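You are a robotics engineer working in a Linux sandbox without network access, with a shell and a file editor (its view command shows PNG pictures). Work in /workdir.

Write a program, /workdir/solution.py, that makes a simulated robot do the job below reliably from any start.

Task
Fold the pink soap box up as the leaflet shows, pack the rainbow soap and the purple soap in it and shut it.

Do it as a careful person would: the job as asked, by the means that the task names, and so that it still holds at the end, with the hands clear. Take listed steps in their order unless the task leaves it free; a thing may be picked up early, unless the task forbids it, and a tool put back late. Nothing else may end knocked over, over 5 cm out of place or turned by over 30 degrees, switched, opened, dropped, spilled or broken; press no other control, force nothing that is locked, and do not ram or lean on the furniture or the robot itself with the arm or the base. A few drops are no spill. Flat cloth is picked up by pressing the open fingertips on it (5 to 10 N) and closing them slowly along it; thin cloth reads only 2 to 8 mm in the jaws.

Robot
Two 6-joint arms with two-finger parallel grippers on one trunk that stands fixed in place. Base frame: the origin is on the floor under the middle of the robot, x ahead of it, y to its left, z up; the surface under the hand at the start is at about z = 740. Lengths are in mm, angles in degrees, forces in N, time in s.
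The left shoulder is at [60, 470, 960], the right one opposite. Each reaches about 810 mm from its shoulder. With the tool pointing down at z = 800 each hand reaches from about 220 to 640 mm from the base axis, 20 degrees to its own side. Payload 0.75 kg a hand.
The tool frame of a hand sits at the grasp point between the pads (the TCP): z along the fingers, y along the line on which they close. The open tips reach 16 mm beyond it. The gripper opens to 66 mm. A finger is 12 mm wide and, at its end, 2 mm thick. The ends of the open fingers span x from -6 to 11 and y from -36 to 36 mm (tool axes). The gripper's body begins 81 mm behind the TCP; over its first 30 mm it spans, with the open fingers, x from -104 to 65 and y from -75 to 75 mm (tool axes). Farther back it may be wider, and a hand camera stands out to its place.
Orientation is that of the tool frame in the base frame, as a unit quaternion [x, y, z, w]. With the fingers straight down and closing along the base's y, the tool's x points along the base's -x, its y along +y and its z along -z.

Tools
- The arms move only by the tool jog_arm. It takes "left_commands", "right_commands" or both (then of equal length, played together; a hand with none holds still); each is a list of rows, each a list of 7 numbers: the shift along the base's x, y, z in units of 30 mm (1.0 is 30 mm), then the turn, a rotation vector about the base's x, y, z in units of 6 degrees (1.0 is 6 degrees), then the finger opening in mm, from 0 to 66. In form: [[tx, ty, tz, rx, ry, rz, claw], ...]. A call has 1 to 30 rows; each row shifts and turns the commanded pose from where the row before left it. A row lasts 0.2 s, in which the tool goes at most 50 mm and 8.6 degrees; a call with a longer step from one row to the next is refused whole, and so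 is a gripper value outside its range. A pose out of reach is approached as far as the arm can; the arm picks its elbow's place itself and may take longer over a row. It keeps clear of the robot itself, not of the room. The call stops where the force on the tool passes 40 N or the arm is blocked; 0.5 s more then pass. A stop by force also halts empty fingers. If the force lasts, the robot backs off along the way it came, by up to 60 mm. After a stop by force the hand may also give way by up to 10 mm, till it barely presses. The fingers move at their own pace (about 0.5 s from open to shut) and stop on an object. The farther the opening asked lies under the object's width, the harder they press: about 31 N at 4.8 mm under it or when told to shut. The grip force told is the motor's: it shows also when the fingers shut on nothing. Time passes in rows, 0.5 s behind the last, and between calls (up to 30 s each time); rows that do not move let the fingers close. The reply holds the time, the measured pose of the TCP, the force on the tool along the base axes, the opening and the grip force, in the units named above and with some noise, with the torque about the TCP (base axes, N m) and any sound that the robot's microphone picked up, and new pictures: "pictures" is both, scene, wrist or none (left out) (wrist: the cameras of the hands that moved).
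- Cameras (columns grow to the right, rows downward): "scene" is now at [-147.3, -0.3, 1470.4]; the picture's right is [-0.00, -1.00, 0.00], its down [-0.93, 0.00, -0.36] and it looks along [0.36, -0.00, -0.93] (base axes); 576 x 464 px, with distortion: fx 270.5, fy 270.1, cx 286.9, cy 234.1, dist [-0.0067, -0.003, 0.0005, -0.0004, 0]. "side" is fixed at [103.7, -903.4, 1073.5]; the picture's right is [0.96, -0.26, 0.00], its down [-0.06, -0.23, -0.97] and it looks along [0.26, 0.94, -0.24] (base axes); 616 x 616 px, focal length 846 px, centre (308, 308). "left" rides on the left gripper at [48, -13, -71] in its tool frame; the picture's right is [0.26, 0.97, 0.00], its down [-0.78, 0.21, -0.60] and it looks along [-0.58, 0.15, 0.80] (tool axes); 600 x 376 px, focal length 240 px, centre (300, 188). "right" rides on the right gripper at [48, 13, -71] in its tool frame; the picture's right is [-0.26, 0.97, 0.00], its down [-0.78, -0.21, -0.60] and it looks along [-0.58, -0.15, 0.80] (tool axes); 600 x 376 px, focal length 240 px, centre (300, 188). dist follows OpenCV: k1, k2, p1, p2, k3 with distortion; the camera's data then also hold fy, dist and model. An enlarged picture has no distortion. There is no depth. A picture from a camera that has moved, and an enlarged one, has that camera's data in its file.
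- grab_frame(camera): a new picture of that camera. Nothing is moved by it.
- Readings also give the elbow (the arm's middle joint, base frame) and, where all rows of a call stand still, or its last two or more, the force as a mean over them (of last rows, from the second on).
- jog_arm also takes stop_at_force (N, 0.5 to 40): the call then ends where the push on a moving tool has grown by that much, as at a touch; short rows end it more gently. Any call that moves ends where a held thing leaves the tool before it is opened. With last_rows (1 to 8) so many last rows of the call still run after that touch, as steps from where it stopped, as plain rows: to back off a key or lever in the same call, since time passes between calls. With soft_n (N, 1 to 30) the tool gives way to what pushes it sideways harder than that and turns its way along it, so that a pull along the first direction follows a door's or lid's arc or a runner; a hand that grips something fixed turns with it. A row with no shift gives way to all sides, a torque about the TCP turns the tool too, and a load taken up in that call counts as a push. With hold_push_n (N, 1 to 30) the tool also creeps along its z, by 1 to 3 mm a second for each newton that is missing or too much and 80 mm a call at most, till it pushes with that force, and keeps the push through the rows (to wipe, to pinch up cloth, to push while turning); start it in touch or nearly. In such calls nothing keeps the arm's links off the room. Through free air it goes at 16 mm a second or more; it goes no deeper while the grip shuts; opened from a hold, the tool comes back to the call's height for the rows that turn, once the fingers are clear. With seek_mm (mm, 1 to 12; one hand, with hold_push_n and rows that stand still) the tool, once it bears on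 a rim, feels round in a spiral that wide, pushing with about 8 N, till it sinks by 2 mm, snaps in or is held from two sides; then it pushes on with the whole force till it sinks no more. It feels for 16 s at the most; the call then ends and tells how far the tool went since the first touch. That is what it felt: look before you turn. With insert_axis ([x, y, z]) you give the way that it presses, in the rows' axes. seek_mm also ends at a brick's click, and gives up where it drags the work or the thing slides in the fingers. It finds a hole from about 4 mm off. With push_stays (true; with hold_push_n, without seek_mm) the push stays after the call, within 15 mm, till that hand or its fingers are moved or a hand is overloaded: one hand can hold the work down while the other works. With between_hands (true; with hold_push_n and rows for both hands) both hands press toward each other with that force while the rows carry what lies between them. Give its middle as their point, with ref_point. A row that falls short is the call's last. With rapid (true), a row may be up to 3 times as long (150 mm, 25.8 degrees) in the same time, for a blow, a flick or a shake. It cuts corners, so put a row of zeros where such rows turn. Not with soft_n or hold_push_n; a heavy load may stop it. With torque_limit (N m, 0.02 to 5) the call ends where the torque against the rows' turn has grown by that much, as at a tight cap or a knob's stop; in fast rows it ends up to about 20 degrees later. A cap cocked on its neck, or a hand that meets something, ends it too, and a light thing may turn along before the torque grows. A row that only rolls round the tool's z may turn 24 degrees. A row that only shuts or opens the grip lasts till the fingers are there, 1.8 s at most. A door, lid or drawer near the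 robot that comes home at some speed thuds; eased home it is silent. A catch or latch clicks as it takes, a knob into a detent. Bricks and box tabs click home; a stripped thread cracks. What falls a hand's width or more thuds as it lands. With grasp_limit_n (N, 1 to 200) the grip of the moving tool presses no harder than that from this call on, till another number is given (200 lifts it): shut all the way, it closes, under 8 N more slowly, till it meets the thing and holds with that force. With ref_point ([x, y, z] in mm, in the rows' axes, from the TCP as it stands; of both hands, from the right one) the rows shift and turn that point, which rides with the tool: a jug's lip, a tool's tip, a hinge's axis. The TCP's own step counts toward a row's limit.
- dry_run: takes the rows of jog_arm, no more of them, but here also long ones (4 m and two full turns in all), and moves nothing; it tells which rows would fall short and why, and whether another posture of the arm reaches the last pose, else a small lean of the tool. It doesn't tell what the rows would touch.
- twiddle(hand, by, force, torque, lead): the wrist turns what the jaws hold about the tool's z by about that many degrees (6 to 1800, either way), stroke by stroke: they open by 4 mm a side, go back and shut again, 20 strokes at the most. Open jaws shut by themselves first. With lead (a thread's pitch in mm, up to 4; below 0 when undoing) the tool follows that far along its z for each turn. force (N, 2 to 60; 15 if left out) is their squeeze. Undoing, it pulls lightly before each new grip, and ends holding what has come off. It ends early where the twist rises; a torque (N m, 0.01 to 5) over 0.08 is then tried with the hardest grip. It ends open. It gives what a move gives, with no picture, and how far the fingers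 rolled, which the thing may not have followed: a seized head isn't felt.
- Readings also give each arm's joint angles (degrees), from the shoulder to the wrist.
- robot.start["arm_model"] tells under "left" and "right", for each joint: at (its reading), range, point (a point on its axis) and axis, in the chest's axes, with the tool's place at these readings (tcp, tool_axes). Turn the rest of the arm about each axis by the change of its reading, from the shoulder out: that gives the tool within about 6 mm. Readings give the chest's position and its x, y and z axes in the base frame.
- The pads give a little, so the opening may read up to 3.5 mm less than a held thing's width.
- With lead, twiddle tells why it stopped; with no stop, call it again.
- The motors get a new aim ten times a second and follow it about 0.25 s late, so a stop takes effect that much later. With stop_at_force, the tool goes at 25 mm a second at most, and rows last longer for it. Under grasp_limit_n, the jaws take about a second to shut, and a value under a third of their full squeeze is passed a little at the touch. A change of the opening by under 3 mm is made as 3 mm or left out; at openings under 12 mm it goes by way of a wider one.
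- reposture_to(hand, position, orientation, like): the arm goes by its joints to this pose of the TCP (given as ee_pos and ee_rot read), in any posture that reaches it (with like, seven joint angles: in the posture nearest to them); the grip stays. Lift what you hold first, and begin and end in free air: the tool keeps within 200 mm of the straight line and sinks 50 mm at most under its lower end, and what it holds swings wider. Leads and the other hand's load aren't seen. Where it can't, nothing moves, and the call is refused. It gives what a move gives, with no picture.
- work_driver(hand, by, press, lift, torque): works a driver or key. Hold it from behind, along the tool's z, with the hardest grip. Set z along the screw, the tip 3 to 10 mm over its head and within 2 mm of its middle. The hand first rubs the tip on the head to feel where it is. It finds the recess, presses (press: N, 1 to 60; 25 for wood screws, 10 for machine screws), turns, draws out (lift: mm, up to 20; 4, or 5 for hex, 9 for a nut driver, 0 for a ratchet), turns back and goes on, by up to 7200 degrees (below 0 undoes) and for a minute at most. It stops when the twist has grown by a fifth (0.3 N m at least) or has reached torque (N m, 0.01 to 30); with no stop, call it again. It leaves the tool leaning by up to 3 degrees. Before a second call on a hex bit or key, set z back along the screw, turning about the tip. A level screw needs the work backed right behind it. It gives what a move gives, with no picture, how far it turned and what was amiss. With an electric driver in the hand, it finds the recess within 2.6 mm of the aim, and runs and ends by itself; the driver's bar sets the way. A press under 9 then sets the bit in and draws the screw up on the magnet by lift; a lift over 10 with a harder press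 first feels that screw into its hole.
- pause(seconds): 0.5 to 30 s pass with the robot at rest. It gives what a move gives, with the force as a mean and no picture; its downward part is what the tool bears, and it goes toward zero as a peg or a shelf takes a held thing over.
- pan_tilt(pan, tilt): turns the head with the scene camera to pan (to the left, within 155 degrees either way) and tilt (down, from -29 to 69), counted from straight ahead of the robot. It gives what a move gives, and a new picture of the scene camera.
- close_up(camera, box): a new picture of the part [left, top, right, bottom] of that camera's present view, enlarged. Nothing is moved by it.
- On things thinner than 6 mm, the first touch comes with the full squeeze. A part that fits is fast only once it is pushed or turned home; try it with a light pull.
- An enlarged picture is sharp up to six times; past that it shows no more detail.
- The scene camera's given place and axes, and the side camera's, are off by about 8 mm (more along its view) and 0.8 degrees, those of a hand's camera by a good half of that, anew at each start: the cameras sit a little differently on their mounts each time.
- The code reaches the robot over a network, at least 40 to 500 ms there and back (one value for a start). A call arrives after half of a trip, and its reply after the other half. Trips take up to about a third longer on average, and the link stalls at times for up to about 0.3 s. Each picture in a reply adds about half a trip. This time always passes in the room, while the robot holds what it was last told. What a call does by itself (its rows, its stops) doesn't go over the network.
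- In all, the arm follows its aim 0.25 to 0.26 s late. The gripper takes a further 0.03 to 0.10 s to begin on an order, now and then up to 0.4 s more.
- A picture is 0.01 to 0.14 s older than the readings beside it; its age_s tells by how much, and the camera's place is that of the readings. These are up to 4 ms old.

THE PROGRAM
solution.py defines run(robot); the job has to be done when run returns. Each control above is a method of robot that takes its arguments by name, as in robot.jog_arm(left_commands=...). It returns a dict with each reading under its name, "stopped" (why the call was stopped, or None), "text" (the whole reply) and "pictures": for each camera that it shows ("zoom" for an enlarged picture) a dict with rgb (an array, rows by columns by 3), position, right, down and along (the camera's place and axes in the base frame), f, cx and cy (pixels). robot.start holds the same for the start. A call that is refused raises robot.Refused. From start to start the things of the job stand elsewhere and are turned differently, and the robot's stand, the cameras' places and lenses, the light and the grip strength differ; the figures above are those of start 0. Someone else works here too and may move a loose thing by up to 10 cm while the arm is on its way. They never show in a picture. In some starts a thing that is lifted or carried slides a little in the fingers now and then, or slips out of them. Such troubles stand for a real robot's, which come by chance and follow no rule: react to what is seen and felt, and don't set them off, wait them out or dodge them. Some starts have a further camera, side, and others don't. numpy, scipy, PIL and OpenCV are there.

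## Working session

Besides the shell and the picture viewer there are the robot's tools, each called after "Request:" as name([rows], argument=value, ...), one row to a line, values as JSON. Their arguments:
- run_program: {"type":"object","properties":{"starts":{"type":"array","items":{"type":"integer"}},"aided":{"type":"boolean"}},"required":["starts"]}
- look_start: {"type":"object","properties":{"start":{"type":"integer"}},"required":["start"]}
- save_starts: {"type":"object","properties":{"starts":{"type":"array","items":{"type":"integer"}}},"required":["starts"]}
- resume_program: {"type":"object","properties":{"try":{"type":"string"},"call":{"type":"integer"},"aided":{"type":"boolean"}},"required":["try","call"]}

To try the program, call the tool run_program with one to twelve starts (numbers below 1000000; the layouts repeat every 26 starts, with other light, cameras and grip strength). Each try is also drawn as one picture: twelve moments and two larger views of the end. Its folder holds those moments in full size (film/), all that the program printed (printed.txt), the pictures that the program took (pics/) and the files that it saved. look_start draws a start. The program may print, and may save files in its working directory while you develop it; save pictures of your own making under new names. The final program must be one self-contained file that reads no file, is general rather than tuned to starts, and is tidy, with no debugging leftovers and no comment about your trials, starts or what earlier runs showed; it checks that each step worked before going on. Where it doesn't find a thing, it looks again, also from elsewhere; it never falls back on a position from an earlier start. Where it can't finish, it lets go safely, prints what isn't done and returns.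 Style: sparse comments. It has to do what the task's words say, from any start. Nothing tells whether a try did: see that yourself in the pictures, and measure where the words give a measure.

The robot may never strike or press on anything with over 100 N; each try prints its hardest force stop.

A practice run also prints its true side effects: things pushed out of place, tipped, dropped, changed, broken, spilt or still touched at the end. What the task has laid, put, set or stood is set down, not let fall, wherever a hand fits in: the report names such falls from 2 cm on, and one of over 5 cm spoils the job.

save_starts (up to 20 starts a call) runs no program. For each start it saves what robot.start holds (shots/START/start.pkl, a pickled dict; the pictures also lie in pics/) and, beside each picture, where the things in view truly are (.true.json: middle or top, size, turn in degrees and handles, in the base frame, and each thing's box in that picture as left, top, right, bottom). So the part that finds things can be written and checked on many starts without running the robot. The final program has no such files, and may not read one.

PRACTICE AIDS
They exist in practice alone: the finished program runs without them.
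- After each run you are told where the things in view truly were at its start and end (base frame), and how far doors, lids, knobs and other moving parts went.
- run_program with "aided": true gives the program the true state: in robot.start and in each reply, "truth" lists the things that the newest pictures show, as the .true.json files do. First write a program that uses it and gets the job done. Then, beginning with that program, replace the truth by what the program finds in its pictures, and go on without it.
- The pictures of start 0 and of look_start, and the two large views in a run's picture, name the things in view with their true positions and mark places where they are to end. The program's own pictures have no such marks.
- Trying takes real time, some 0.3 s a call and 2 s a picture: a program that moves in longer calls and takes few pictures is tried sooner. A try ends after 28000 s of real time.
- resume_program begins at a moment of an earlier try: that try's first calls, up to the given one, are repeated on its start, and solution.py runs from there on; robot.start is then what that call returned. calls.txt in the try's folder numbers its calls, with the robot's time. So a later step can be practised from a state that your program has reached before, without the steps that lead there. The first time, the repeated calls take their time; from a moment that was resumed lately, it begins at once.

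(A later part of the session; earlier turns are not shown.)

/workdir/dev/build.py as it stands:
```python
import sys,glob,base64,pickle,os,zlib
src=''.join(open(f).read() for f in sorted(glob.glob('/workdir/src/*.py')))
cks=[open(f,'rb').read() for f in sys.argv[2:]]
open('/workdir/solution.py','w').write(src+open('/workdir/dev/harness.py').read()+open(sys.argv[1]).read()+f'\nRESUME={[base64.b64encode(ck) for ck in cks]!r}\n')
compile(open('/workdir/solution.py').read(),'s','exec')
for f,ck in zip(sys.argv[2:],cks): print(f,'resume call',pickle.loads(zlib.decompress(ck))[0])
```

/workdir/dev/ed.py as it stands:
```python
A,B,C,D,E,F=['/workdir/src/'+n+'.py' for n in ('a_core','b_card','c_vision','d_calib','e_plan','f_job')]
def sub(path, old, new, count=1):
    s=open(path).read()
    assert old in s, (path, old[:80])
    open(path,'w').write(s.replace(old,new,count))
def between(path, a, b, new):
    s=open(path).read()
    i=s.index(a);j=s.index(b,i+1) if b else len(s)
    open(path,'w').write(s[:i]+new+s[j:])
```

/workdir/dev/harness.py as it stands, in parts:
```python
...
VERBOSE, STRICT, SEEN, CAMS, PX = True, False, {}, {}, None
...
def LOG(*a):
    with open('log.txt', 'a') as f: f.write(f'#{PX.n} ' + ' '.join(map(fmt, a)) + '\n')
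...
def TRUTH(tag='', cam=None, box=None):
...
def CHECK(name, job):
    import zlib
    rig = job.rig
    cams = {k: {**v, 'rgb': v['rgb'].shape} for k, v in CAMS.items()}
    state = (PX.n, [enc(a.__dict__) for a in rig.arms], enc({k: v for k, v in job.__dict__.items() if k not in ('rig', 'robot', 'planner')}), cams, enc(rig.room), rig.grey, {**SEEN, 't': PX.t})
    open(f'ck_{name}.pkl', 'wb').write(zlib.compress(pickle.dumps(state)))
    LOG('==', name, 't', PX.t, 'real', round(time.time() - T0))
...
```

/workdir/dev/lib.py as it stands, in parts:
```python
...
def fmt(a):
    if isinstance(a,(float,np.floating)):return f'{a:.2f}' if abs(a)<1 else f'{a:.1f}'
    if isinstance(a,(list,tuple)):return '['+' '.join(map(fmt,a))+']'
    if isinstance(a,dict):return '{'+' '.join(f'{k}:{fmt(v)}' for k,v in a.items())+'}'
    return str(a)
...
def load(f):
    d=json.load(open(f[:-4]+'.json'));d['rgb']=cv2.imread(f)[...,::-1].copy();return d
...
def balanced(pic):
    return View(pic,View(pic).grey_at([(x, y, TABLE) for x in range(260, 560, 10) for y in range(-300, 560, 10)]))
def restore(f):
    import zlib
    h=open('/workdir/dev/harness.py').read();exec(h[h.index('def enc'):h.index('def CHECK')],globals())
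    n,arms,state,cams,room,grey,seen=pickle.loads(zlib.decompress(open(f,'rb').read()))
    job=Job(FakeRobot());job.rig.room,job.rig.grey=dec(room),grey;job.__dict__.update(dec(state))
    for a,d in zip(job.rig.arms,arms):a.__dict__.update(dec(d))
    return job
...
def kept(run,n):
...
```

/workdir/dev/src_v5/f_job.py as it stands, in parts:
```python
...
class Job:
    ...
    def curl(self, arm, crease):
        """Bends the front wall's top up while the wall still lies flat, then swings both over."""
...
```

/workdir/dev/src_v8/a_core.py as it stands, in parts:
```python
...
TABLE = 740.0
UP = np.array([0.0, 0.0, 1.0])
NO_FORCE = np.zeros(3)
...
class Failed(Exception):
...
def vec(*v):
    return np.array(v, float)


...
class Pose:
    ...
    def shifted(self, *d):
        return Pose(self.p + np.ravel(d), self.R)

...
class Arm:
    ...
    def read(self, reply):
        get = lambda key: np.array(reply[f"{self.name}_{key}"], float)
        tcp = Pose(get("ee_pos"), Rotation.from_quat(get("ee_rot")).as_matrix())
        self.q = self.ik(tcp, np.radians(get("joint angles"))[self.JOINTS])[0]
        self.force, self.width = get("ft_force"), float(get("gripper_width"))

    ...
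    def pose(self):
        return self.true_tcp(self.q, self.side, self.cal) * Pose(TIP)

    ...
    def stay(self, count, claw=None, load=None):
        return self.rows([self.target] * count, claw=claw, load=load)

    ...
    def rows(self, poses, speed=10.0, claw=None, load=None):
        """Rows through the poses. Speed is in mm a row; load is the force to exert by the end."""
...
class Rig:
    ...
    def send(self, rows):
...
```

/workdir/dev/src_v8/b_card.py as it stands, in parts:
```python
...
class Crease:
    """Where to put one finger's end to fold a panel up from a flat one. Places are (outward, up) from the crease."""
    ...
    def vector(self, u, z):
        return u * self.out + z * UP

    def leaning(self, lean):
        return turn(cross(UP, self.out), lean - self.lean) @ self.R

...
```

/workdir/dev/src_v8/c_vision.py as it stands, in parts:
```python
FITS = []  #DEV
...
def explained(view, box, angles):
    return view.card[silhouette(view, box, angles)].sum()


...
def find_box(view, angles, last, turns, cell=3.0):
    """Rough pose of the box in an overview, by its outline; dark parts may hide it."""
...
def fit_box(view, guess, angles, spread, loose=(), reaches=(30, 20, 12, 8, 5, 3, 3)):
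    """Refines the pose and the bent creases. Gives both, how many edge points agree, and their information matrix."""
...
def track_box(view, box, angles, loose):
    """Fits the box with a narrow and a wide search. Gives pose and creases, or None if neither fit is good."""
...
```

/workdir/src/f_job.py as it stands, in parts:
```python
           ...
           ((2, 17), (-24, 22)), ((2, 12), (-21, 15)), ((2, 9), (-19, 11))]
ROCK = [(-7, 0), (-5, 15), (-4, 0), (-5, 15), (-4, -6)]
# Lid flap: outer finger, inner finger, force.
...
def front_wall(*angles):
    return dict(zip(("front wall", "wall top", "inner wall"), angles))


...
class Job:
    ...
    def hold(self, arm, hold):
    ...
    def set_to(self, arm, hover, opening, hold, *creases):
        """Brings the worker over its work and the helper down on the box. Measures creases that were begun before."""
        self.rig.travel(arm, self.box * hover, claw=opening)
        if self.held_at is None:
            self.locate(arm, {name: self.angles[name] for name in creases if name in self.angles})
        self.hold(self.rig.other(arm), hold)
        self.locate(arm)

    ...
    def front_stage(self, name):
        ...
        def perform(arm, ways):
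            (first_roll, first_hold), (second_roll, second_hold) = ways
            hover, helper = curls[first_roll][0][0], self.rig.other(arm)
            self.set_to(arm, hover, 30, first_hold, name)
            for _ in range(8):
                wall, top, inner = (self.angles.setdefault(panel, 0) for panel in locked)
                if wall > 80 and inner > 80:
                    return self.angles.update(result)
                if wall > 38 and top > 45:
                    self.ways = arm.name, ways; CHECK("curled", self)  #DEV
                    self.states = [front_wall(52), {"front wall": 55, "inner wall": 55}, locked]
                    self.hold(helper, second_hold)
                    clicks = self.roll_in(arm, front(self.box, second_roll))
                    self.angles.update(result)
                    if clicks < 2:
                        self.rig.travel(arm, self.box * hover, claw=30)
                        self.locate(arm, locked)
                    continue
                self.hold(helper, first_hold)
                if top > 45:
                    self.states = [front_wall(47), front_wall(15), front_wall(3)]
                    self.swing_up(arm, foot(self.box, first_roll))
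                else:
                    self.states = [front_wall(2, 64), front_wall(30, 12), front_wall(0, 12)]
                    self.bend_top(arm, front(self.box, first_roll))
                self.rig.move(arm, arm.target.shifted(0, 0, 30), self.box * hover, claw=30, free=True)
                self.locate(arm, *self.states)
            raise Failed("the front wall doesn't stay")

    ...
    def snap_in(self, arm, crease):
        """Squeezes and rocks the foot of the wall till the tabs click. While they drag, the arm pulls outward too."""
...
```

```bash
cd /workdir && awk '/== curled/{f=1} f' runs/097_start115/log.txt | grep -v " press " | cut -c1-130 | tail -22
```

```text
#290 [[4 31] [-25 54]] 0.84 0.49 -0.21 30.7 |  {BW:3.1 FW:86.1 LFE:95.8 RFE:95.7} at [339. 155. 155.   3.]
#293 [[4 28] [-27 46]] -1.1 1.2 1.2 31.1 |  {BW:0.0 IW:7.8 FW:91.9 LFE:105 RFE:105 LS:82.5 RS:82.5} at [339. 155. 155.   0.]
#297 [[3 24] [-28 37]] 0.15 2.3 1.8 31.6 |  {IW:26.3 LFE:104 RFE:104 LS:84.1 RS:84.1}
#301 [[3 20] [-27 29]] 0.57 1.2 1.3 32.0 |  {WT:89.4 IW:33.5 FW:87.2 BW:3.8 LFE:90.4 RFE:90.4 LS:88.4 RS:88.4} at [339. 155. 155. 
#303 STOP stopped in row 2 (left hand): the held thing left the tool; the commanded pose is now the  True
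#308 [[2 17] [-24 22]] 2.0 -1.7 1.3 31.5 |  {WT:96.9 IW:36.5 FW:89.8 BW:0.90 LFE:89.5 RFE:89.5 LS:89.9 RS:90.0} at [339. 155. 154.
#310 STOP stopped in row 2 (left hand): the held thing left the tool; the commanded pose is now the  True
#313 [[2 12] [-21 15]] 1.4 -0.46 1.4 31.8 |  {IW:49.9 WT:98.1}
#317 [[2 9] [-19 11]] 1.5 -1.2 2.6 32.6 |  {IW:53.7}
#318 == rolled t 633 real 199
#319 down 7.7 23.7 |  {IW:55.4}
#321 rock -7 0 7.4 22.1 0 |  {IW:60.1 FW:88.1 WT:96.4}
#323 rock -5 15 10.1 20.2 0 |  {IW:61.5 WT:95.5}
#325 rock -4 0 9.4 21.0 0 | 
#327 rock -5 15 10.8 19.5 0 |  {IW:65.3 WT:92.9}
#329 rock -4 -6 11.6 21.1 0 | 
#331 rock -7 0 10.1 8.3 0 |  {IW:107 FW:89.8 WT:73.1 LS:88.3 RS:88.3}
#333 rock -5 15 10.3 13.1 0 |  {IW:103 WT:75.8 BW:-0.10}
#335 TEXT [heard: click, click]
#335 rock -4 0 7.4 8.3 2 |  {IW:97.0 WT:83.8}
#339 == front_wall t 665 real 235
#339 end t 665 real 235
```

```bash
cd /workdir && ls runs | tail -4 && sed -n '/def roll_in/,/def flap_stage/p' src/f_job.py && ls runs/097_start115/ck_*
```

```text
094_start124
095_start115
096_start115
097_start115
    def roll_in(self, arm, crease):
        """Takes the curled wall between the fingers, draws it down into the box and squeezes till the tabs click."""
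        rig = self.rig
        pose, opening = crease.straddle(*ROLL_IN[0])
        rig.travel(arm, pose, claw=opening)
        for places in ROLL_IN[1:]:
            pose, opening = crease.straddle(*places)
            miss = rig.servo(arm, pose, 12, opening, 2, 3)
            LOG(places, crease.out @ (arm.pose.p - pose.p), arm.pose.p[2] - pose.p[2], arm.width - opening, np.linalg.norm(rig.other(arm).force)); TRUTH("", arm.name)  #DEV
            if miss > 11:
                raise Failed("the front wall jams")
        self.crease = crease.origin, crease.R, arm.name; CHECK("rolled", self)  #DEV
        return self.snap_in(arm, crease)

    def snap_in(self, arm, crease):
        """Squeezes and rocks the foot of the wall till the tabs click. While they drag, the arm pulls outward too."""
        rig, clicks = self.rig, 0
        at = lambda middle, lean: Pose(crease.origin + crease.vector(middle, 9), crease.leaning(lean))
        with suppress(Slipped):
            rig.send({arm: arm.rows([at(-9, 0)], 3, load=-14 * UP) + arm.stay(2)})
        LOG("down", arm.pose.p[2] - TABLE, arm.width); TRUTH("", arm.name)  #DEV
        for k, (middle, lean) in enumerate(ROCK * 4):
            load = crease.vector(min(3 * k, 12) * (arm.width > 17), -14)
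            with suppress(Slipped):
                clicks += rig.send({arm: arm.rows([at(middle, lean)], 3, 0, load) + arm.stay(2)})["text"].count("click")
            LOG("rock", middle, lean, arm.pose.p[2] - TABLE, arm.width, clicks); TRUTH("", arm.name)  #DEV
            if clicks >= 2:
                break
        rows = arm.rows([at(-4, 0)], 6, load=NO_FORCE) + arm.stay(3, claw=30)
        rig.send({arm: rows + arm.rows([at(-4, 0).shifted(0, 0, 70)], 15)})
        if not clicks:
            raise Failed("the tabs didn't click")
        return clicks

    def flap_stage(self, name):
runs/097_start115/ck_curled.pkl
runs/097_start115/ck_front_wall.pkl
runs/097_start115/ck_rolled.pkl
```

```bash
cd /workdir && cat > dev/snap.py <<'E'
def experiment(job):
    rig = job.rig
    origin, R, name = job.crease
    arm = getattr(rig, name)
    crease = Crease(job.box, "front wall", -90, 30, length=76.3)
    assert np.allclose(crease.R, R)
    at = lambda middle, lean, z=9: Pose(crease.origin + crease.vector(middle, z), crease.leaning(lean))
    rig.send({arm: arm.rows([at(-9, 0)], 3, load=-14 * UP) + arm.stay(2)})
    LOG("down", arm.pose.p[2] - TABLE, arm.width); TRUTH("", arm.name)
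    clicks = 0
    for middle, lean, z, pull, down in [(-9, 0, 7, 0, -3), (-8, 0, 7, 5, 0), (-8, 0, 7, 5, 4), (-8, 0, 7, 10, 4), (-8, 0, 7, 10, 0), (-7, 0, 9, 0, -14), (-5, 15, 9, 0, -14), (-4, 0, 9, 0, -14)]:
        with suppress(Slipped):
            clicks += rig.send({arm: arm.rows([at(middle, lean, z)], 3, 0, crease.vector(pull * (arm.width > 17), down if arm.width > 17 else -14)) + arm.stay(2)})["text"].count("click")
        LOG("rock", middle, lean, pull, down, arm.pose.p[2] - TABLE, arm.width, clicks, arm.force, PX.last["left_grip_force"]); TRUTH("", arm.name)
        if clicks >= 2: break
E
python3 dev/build.py dev/snap.py runs/097_start115/ck_rolled.pkl
```

```text
runs/097_start115/ck_rolled.pkl resume call 318
```

Request:
resume_program(try="runs/097_start115", call=318, aided=true)

```text
start 115: the program ran to its end; ended at 643 s after 12 calls; force stops 0; side effects: soap box front is still touched; soap box inner is still touched; soap box back is still touched; picture: runs/098_start115/film.png
truly, at the start (base frame, mm): pink soap box middle [341.0, 54.0, 741.0], turned -117.0 degrees; rainbow soap middle [404.0, -203.0, 758.0], turned 73.0 degrees; pink soap box inside top [342.0, 53.0, 743.0], turned -117.0 degrees; purple soap middle [315.0, -169.0, 758.0], turned 66.0 degrees; soap board middle [360.0, -186.0, 743.0], turned 69.0 degrees; pink soap box front wall middle [279.0, 85.0, 741.0], turned to -0.0 degrees (shut 90.0, open 0.0); pink soap box wall top middle [259.0, 95.0, 741.0], turned to -0.0 degrees (shut 90.0, open 0.0); pink soap box inner wall middle [241.0, 105.0, 741.0], turned to -0.0 degrees (shut 90.0, open 0.0); pink soap box right front ear middle [231.0, -7.0, 741.0], turned to 0.0 degrees (shut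 90.0, open 0.0); pink soap box right side middle [294.0, -39.0, 741.0], turned to 0.0 degrees (shut 90.0, open 0.0); pink soap box back wall middle [403.0, 23.0, 741.0], turned to -0.0 degrees (shut 90.0, open 0.0); pink soap box left front ear middle [325.0, 179.0, 741.0], turned to 0.0 degrees (shut 90.0, open 0.0); pink soap box right lid wing middle [420.0, -92.0, 741.0], turned to 0.0 degrees (shut 90.0, open 0.0); pink soap box right back ear middle [355.0, -70.0, 741.0], turned to 0.0 degrees (shut 90.0, open 0.0); pink soap box left side middle [388.0, 147.0, 741.0], turned to 0.0 degrees (shut 90.0, open 0.0); pink soap box left back ear middle [449.0, 116.0, 741.0], turned to 0.0 degrees (shut 90.0, open 0.0)
truly, at the end (base frame, mm): pink soap box middle [339.0, 154.0, 741.0], turned 154.0 degrees; rainbow soap middle [404.0, -203.0, 758.0], turned 73.0 degrees; pink soap box inside top [339.0, 153.0, 743.0], turned 154.0 degrees; purple soap middle [315.0, -169.0, 758.0], turned 66.0 degrees; pink soap box inner wall middle [359.0, 195.0, 761.0], turned to 99.6 degrees (shut 90.0, open 0.0); pink soap box front wall middle [362.0, 201.0, 760.0], turned to 90.0 degrees (shut 90.0, open 0.0); pink soap box wall top middle [360.0, 198.0, 778.0], turned to 81.1 degrees (shut 90.0, open 0.0); pink soap box back wall middle [309.0, 92.0, 741.0], turned to 0.0 degrees (shut 90.0, open 0.0); pink soap box lid middle [281.0, 34.0, 742.0], turned to 0.4 degrees (shut 90.0, open 0.0); pink soap box left back ear middle [377.0, 80.0, 760.0], turned to 84.0 degrees (shut 90.0, open 0.0); pink soap box right back ear middle [258.0, 138.0, 760.0], turned to 85.0 degrees (shut 90.0, open 0.0); pink soap box left side middle [418.0, 117.0, 760.0], turned to 88.2 degrees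 (shut 90.0, open 0.0); pink soap box right side middle [261.0, 192.0, 760.0], turned to 88.2 degrees (shut 90.0, open 0.0); pink soap box left lid wing middle [365.0, -10.0, 742.0], turned to 0.0 degrees (shut 90.0, open 0.0); pink soap box lid flap middle [255.0, -21.0, 742.0], turned to -0.0 degrees (shut 90.0, open 0.0); pink soap box right lid wing middle [195.0, 73.0, 742.0], turned to 0.1 degrees (shut 90.0, open 0.0)
truly, parts that move: pink soap box front wall turns from 90 (shut) to 0 (open) degrees: -0 at the start, -0.1 to 91.9 on the way, 90 at the end; pink soap box wall top turns from 90 (shut) to 0 (open) degrees: -0 at the start, -0 to 116.6 on the way, 81.1 at the end; pink soap box inner wall turns from 90 (shut) to 0 (open) degrees: -0 at the start, -0 to 107.3 on the way, 99.6 at the end; pink soap box right front ear turns from 90 (shut) to 0 (open) degrees: 0 at the start, 0 to 105 on the way, 89.5 at the end; pink soap box right side turns from 90 (shut) to 0 (open) degrees: 0 at the start, 0 to 90.3 on the way, 88.2 at the end; pink soap box back wall turns from 90 (shut) to 0 (open) degrees: -0 at the start, -0 to 3.8 on the way, 0 at the end; pink soap box left front ear turns from 90 (shut) to 0 (open) degrees: 0 at the start, 0 to 105 on the way, 89.5 at the end; pink soap box right lid wing turns from 90 (shut) to 0 (open) degrees: 0 at the start, 0 to 0.1 on the way, 0.1 at the end
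```

```bash
cd /workdir && cut -c1-170 runs/098_start115/log.txt | tail -22
```

```text
#319 down 7.8 23.7 |  {IW:55.5}
#321 rock -9 0 0 -3 7.7 22.4 0 [-6.9 11.3 15.6] 21.5 |  {IW:59.2 FW:88.6 WT:96.6}
#323 rock -8 0 5 0 7.9 22.1 0 [ 1.4 -7.5  4.6] 20.7 |  {IW:60.7}
#325 rock -8 0 5 4 7.9 21.8 0 [-3.1 -3.  -0.2] 20.6 |  {IW:62.2 WT:95.0}
#327 rock -8 0 10 4 7.8 8.5 0 [-1.4 -4.3  3.7] 20.2 |  {IW:107 FW:89.8 WT:73.1 LS:88.2 RS:88.2}
#329 TEXT [heard: click, click]
#329 rock -8 0 10 0 6.7 8.3 2 [ 6.1  2.1 16.7] 19.6 |  {IW:99.6 WT:81.1}
#330 end t 643 real 16
```

```bash
cd /workdir && cat > /tmp/e.py <<'E'
exec(open('/workdir/dev/ed.py').read())
between(F,'    def snap_in(self','    def flap_stage','''    def snap_in(self, arm, crease):
        """Squeezes the wall's foot, pulls outward while the tabs drag on the floor, and rocks it till they click."""
        at = lambda middle, lean: Pose(crease.origin + crease.vector(middle, 9), crease.leaning(lean))

        def squeeze(middle, lean, opening, *force):
            rows, heard = arm.rows([at(middle, lean)], 3, opening, crease.vector(*force)) + arm.stay(2), ""
            with suppress(Slipped):
                heard = self.rig.send({arm: rows})["text"]
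            LOG("rock", middle, lean, force, arm.pose.p[2] - TABLE, arm.width, heard.count("click")); TRUTH("", arm.name)  #DEV
            return heard.count("click")

        squeeze(-9, 0, arm.claw, 0, -14)
        if arm.width > 28.5:
            raise Failed("the front wall has uncurled")
        clicks = squeeze(-7, 0, 0, 0, -14)
        for pull in (6, 11, 15):
            if arm.width > 17:
                clicks += squeeze(-8, 0, 0, pull, -2)
        for middle, lean in ROCK * 4:
            if clicks < 2:
                clicks += squeeze(middle, lean, 0, 12 * (arm.width > 17), -14)
        rows = arm.rows([at(-4, 0)], 6, load=NO_FORCE) + arm.stay(3, claw=30)
        self.rig.send({arm: rows + arm.rows([at(-4, 0).shifted(0, 0, 70)], 15)})
        if not clicks:
            raise Failed("the tabs didn't click")
        return clicks

''')
sub(F,'ROCK = [(-7, 0), (-5, 15), (-4, 0), (-5, 15), (-4, -6)]','ROCK = [(-4, 0), (-5, 15), (-4, 0), (-5, 15), (-4, -6)]')
E
python3 /tmp/e.py
ls runs/094_start115/pics | grep png | sed -n '1,400p' | tail -5; ls runs/094_start115/o03[4-7]*.pkl; ls runs/094_start115/pics | grep "zoom.png"; cat dev/t13.py | head -20; grep -n "def dec" -A8 dev/lib.py | head -5; tail -n +21 dev/lib.py | cut -c1-200
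```

```text
571_right.png
576_left.png
578_left.png
580_left.png
585_left.png
runs/094_start115/o0342.pkl
runs/094_start115/o0344.pkl
runs/094_start115/o0347.pkl
runs/094_start115/o0353.pkl
runs/094_start115/o0355.pkl
runs/094_start115/o0365.pkl
runs/094_start115/o0367.pkl
runs/094_start115/o0370.pkl
runs/094_start115/o0375.pkl
runs/094_start115/o0377.pkl
005_zoom.png
048_zoom.png
379_zoom.png
403_zoom.png
520_zoom.png
542_zoom.png
564_zoom.png
exec(open('/workdir/dev/lib.py').read())
job=Job(FakeRobot(0))
job.angles={'left side':79,'right side':79,**{f'{h} {e} ear':86 for h in('left','right') for e in('front','back')}}
st=job.front_stage()
states=job.angles,{**job.angles,**st.result}
keys=st.parts[0].ways[90]
spots=[(0,y) for y in (15,25,32,40,46,60,70)]
for k in keys:
    c=Planner.crowding(Part({0:[k]},spots),states)
    print(k[0].p, np.isfinite(c).sum((0,1)))
class FakeRobot:
    def __init__(s,n=9):s.start=pickle.load(open(f'/workdir/shots/{n}/start.pkl','rb'))
def balanced(pic):
    return View(pic,View(pic).grey_at([(x, y, TABLE) for x in range(260, 560, 10) for y in range(-300, 560, 10)]))
def restore(f):
    import zlib
    h=open('/workdir/dev/harness.py').read();exec(h[h.index('def enc'):h.index('def CHECK')],globals())
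    n,arms,state,cams,room,grey,seen=pickle.loads(zlib.decompress(open(f,'rb').read()))
    job=Job(FakeRobot());job.rig.room,job.rig.grey=dec(room),grey;job.__dict__.update(dec(state))
    for a,d in zip(job.rig.arms,arms):a.__dict__.update(dec(d))
    return job
_P={}
def kept(run,n):
    h=open('/workdir/dev/harness.py').read();exec(h[h.index('def enc'):h.index('def CHECK')],globals())
    pose,box,angles,grey,*more=pickle.load(open(f'/workdir/runs/{run}/o{n:04d}.pkl','rb'))
    if run not in _P:_P[run]={f:cv2.resize(cv2.imread(f),(60,38),interpolation=3).astype(float) for f in glob.glob(f'/workdir/runs/{run}/pics/*t.png')}
    o=cv2.resize(cv2.imread(f'/workdir/runs/{run}/o{n:04d}.jpg'),(60,38),interpolation=3)
    f=min(_P[run],key=lambda f:np.abs(_P[run][f]-o).mean())
    v=View(load(f),grey[f[:-4].split('_')[-1]]);v.pose=dec(pose);v.more=[dec(m) for m in more[:2]];nm=f[:-4].split('_')[-1]
    if len(more)>2: p,R,w=more[2][nm];hand=Pose(p,R)
    else:
        s=-1 if nm=='left' else 1;R=np.array([[0.26*-s,.97,0],[-.78,.21*-s,-.6],[-.58,.15*-s,.8]]).T
        hand,w=v.pose*Pose([48,13*s,-71],Rotation.from_matrix(R).as_matrix()).inv()*Pose(TIP),32
    v.hide_fingers(hand,w)
    return v,dec(box),angles
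```

```bash
cd /workdir && cat > dev/t16.py <<'E'
exec(open('/workdir/dev/lib.py').read())
QUIET=True
S=[front_wall(50,65,5),front_wall(50,60,32),front_wall(50,50,60),front_wall(89,80,99)]
job=restore('runs/094_start115/ck_curled.pkl')
for f in ('379','403','520'):
    view=balanced(load(f'runs/094_start115/pics/{f}_zoom.png')); view.pose.p-=job.scene_error; out=[]
    for state in S:
        angles={**job.angles,**state}
        if rough:=find_box(view,angles,job.box,60):
            box,bent,_,_=fit_box(view,rough,angles,vec(10,10,1,.1,.1,5),state,(8,5,3))
            out.append((explained(view,box,bent),[bent[n] for n in state]))
    print('survey',f,fmt(out))
for run,ns in (('094_start115',(342,344,353,365,375)),('094_start114',(298,305))):
  for n in ns:
    v,box,angles=kept(run,n); b0,a0=v.more; out=[]
    for state in S:
        r=track_box(v,b0,{**a0,**state},state)
        out.append(r and (explained(v,*r),[r[1][k] for k in state],FITS[-1][1],r[0].p[:2]))
    print(run,n,fmt(out))
E
python3 dev/t16.py
```

```text
survey 379 [[14299.0 [31.8 69.0 18.6]] [14212.0 [41.4 63.8 31.9]] [14199.0 [48.8 45.0 49.1]] [14403.0 [35.6 85.3 105.4]]]
survey 403 [[14266.0 [32.2 69.6 17.8]] [14178.0 [41.2 63.5 31.4]] [14183.0 [47.8 46.3 52.2]] [14431.0 [34.0 81.5 98.5]]]
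survey 520 [[14506.0 [41.0 60.4 2.4]] [14282.0 [27.1 73.2 22.5]] [14470.0 [27.8 68.6 59.9]] [13403.0 [97.1 80.1 99.0]]]
094_start115 342 [None None None None]
094_start115 344 [[23183.0 [46.7 82.8 30.1] 0.93 [341.2 154.8]] [23129.0 [48.5 77.5 34.9] 0.95 [341.2 155.8]] [23305.0 [41.6 47.6 72.1] 0.95 [340.9 152. ]] [23072.0 [49.3 36.5 85.4] 0.94 [341.4 156.2]]]
094_start115 353 [[29732.0 [46.6 85.7 26.9] 0.75 [345.4 154.5]] [29770.0 [46.5 81.3 33.0] 0.76 [345.4 154.4]] [29839.0 [47.1 66.7 53.1] 0.75 [345.4 154.6]] [29838.0 [48.7 26.5 86.9] 0.83 [344.1 154.3]]]
094_start115 365 [None None None None]
094_start115 375 [None [28961.0 [46.7 66.8 48.3] 0.81 [345.4 156.1]] [28979.0 [46.2 60.1 56.2] 0.81 [345.4 155.7]] [29015.0 [48.4 24.7 90.3] 0.82 [344.9 155.4]]]
094_start114 298 [[30342.0 [52.0 64.4 0.44] 0.99 [340.9 158.9]] [30335.0 [51.9 47.8 20.5] 1.00 [340.6 158.8]] [30318.0 [54.1 17.7 53.4] 0.99 [340.6 158.8]] [30302.0 [58.8 -14.7 82.1] 0.99 [340.8 158.7]]]
094_start114 305 [[28247.0 [49.9 66.8 0.30] 1.00 [340.7 157.4]] [28251.0 [48.6 51.7 20.6] 1.00 [340.7 156.5]] [28046.0 [52.2 18.0 54.4] 1.00 [340.6 157.1]] [28046.0 [52.2 18.0 54.4] 1.00 [340.6 157.1]]]
```

```bash
cd /workdir && cat > /tmp/e.py <<'E'
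exec(open('/workdir/dev/ed.py').read())
between(F,'''            self.set_to(arm, hover, 30, first_hold, name)''','''                    self.hold(helper, second_hold)''','''            curl = lambda: self.angles.get("wall top", 0) + self.angles.get("inner wall", 0)
            self.set_to(arm, hover, 30, first_hold, *(locked if curl() > 45 else [name]))
            for _ in range(8):
                wall, *_ = (self.angles.setdefault(panel, 0) for panel in locked)
                if wall > 80 and curl() > 160:
                    return self.angles.update(result)
                if wall > 38 and curl() > 45:
                    self.ways = arm.name, ways; CHECK("curled", self)  #DEV
                    self.states = [front_wall(50, 65, 5), front_wall(50, 50, 60), locked]
''')
sub(F,'''            for _ in range(8):
                wall, *_ = (self.angles.setdefault(panel, 0) for panel in locked)
''','''            self.angles = {**front_wall(0, 0, 0), **self.angles}
            for _ in range(8):
                wall = self.angles[name]
''')
sub(F,'''                if top > 45:
''','''                if curl() > 45:
''')
E
python3 /tmp/e.py; sed -n '/def front_stage/,/def bend_top/p' src/f_job.py | sed -n '14,52p'
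python3 - <<'E'
import glob,re
out=[]
for f in sorted(glob.glob('/workdir/runs/09[34]_start*/log.txt')):
    s=open(f).read()
    if '== packed' not in s: continue
    for l in s[s.index('== packed'):].split('\n'):
        if ' states ' in l:
            r=[list(map(float,x.split())) for x in re.findall(r'\[([^\[\]]+)\]',l)]
            b=max(r); out.append(round(b[1]+b[2],1))
print(sorted(out))
E
```

```text
        result = {**locked, "left side": 88.5, "right side": 88.5}

        def perform(arm, ways):
            (first_roll, first_hold), (second_roll, second_hold) = ways
            hover, helper = curls[first_roll][0][0], self.rig.other(arm)
            curl = lambda: self.angles.get("wall top", 0) + self.angles.get("inner wall", 0)
            self.set_to(arm, hover, 30, first_hold, *(locked if curl() > 45 else [name]))
            self.angles = {**front_wall(0, 0, 0), **self.angles}
            for _ in range(8):
                wall = self.angles[name]
                if wall > 80 and curl() > 160:
                    return self.angles.update(result)
                if wall > 38 and curl() > 45:
                    self.ways = arm.name, ways; CHECK("curled", self)  #DEV
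                    self.states = [front_wall(50, 65, 5), front_wall(50, 50, 60), locked]
                    self.hold(helper, second_hold)
                    clicks = self.roll_in(arm, front(self.box, second_roll))
                    self.angles.update(result)
                    if clicks < 2:
                        self.rig.travel(arm, self.box * hover, claw=30)
                        self.locate(arm, locked)
                    continue
                self.hold(helper, first_hold)
                if curl() > 45:
                    self.states = [front_wall(47), front_wall(15), front_wall(3)]
                    self.swing_up(arm, foot(self.box, first_roll))
                else:
                    self.states = [front_wall(2, 64), front_wall(30, 12), front_wall(0, 12)]
                    self.bend_top(arm, front(self.box, first_roll))
                self.rig.move(arm, arm.target.shifted(0, 0, 30), self.box * hover, claw=30, free=True)
                self.locate(arm, *self.states)
            raise Failed("the front wall doesn't stay")

        parts = Part(curls, product((0, -22, 22), (24, 32, 40))), Part(rolls, product((0, -22, 22), (68, 80)))
        return Stage(name, parts, result, perform)

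    def bend_top(self, arm, crease):
[177.7, 178.0, 179.1, 180.2, 180.9, 181.2, 181.5, 181.5, 181.6, 181.8, 182.1, 183.0, 183.5, 183.5, 183.7, 183.7, 184.1, 184.9, 185.5, 186.0, 187.7, 192.1, 194.1, 194.4, 195.9]
```

```bash
cd /workdir && ls && wc -l src/*.py && grep -n "179" src/*.py && cat dev/final.py
```

```text
dev
pics
runs
shots
solution.py
src
start0
   500 src/a_core.py
   118 src/b_card.py
   302 src/c_vision.py
    62 src/d_calib.py
   252 src/e_plan.py
   753 src/f_job.py
    12 src/g_run.py
  1999 total
src/f_job.py:690:            if self.angles["back wall"] + self.angles["lid"] < 179:
import glob,re,sys
src=''.join(open(f).read() for f in sorted(glob.glob('/workdir/src/*.py')))
out='\n'.join(l for l in src.split('\n') if not l.endswith('#DEV'))
path=sys.argv[1] if len(sys.argv)>1 else '/workdir/solution.py'
open(path,'w').write(out); compile(out,'s','exec')
for w in 'LOG TRUTH CHECK MORE KEEP FITS GIVE_UP DEV truth traceback label open\\( pickle'.split():
    for i,l in enumerate(out.split('\n')):
        if re.search(r'\b'+w+(r'\b' if w[-1]!='(' else ''),l): print('LEFT',i+1,l)
print(len(out.split('\n')),'lines; longest',max(map(len,out.split('\n'))))
```

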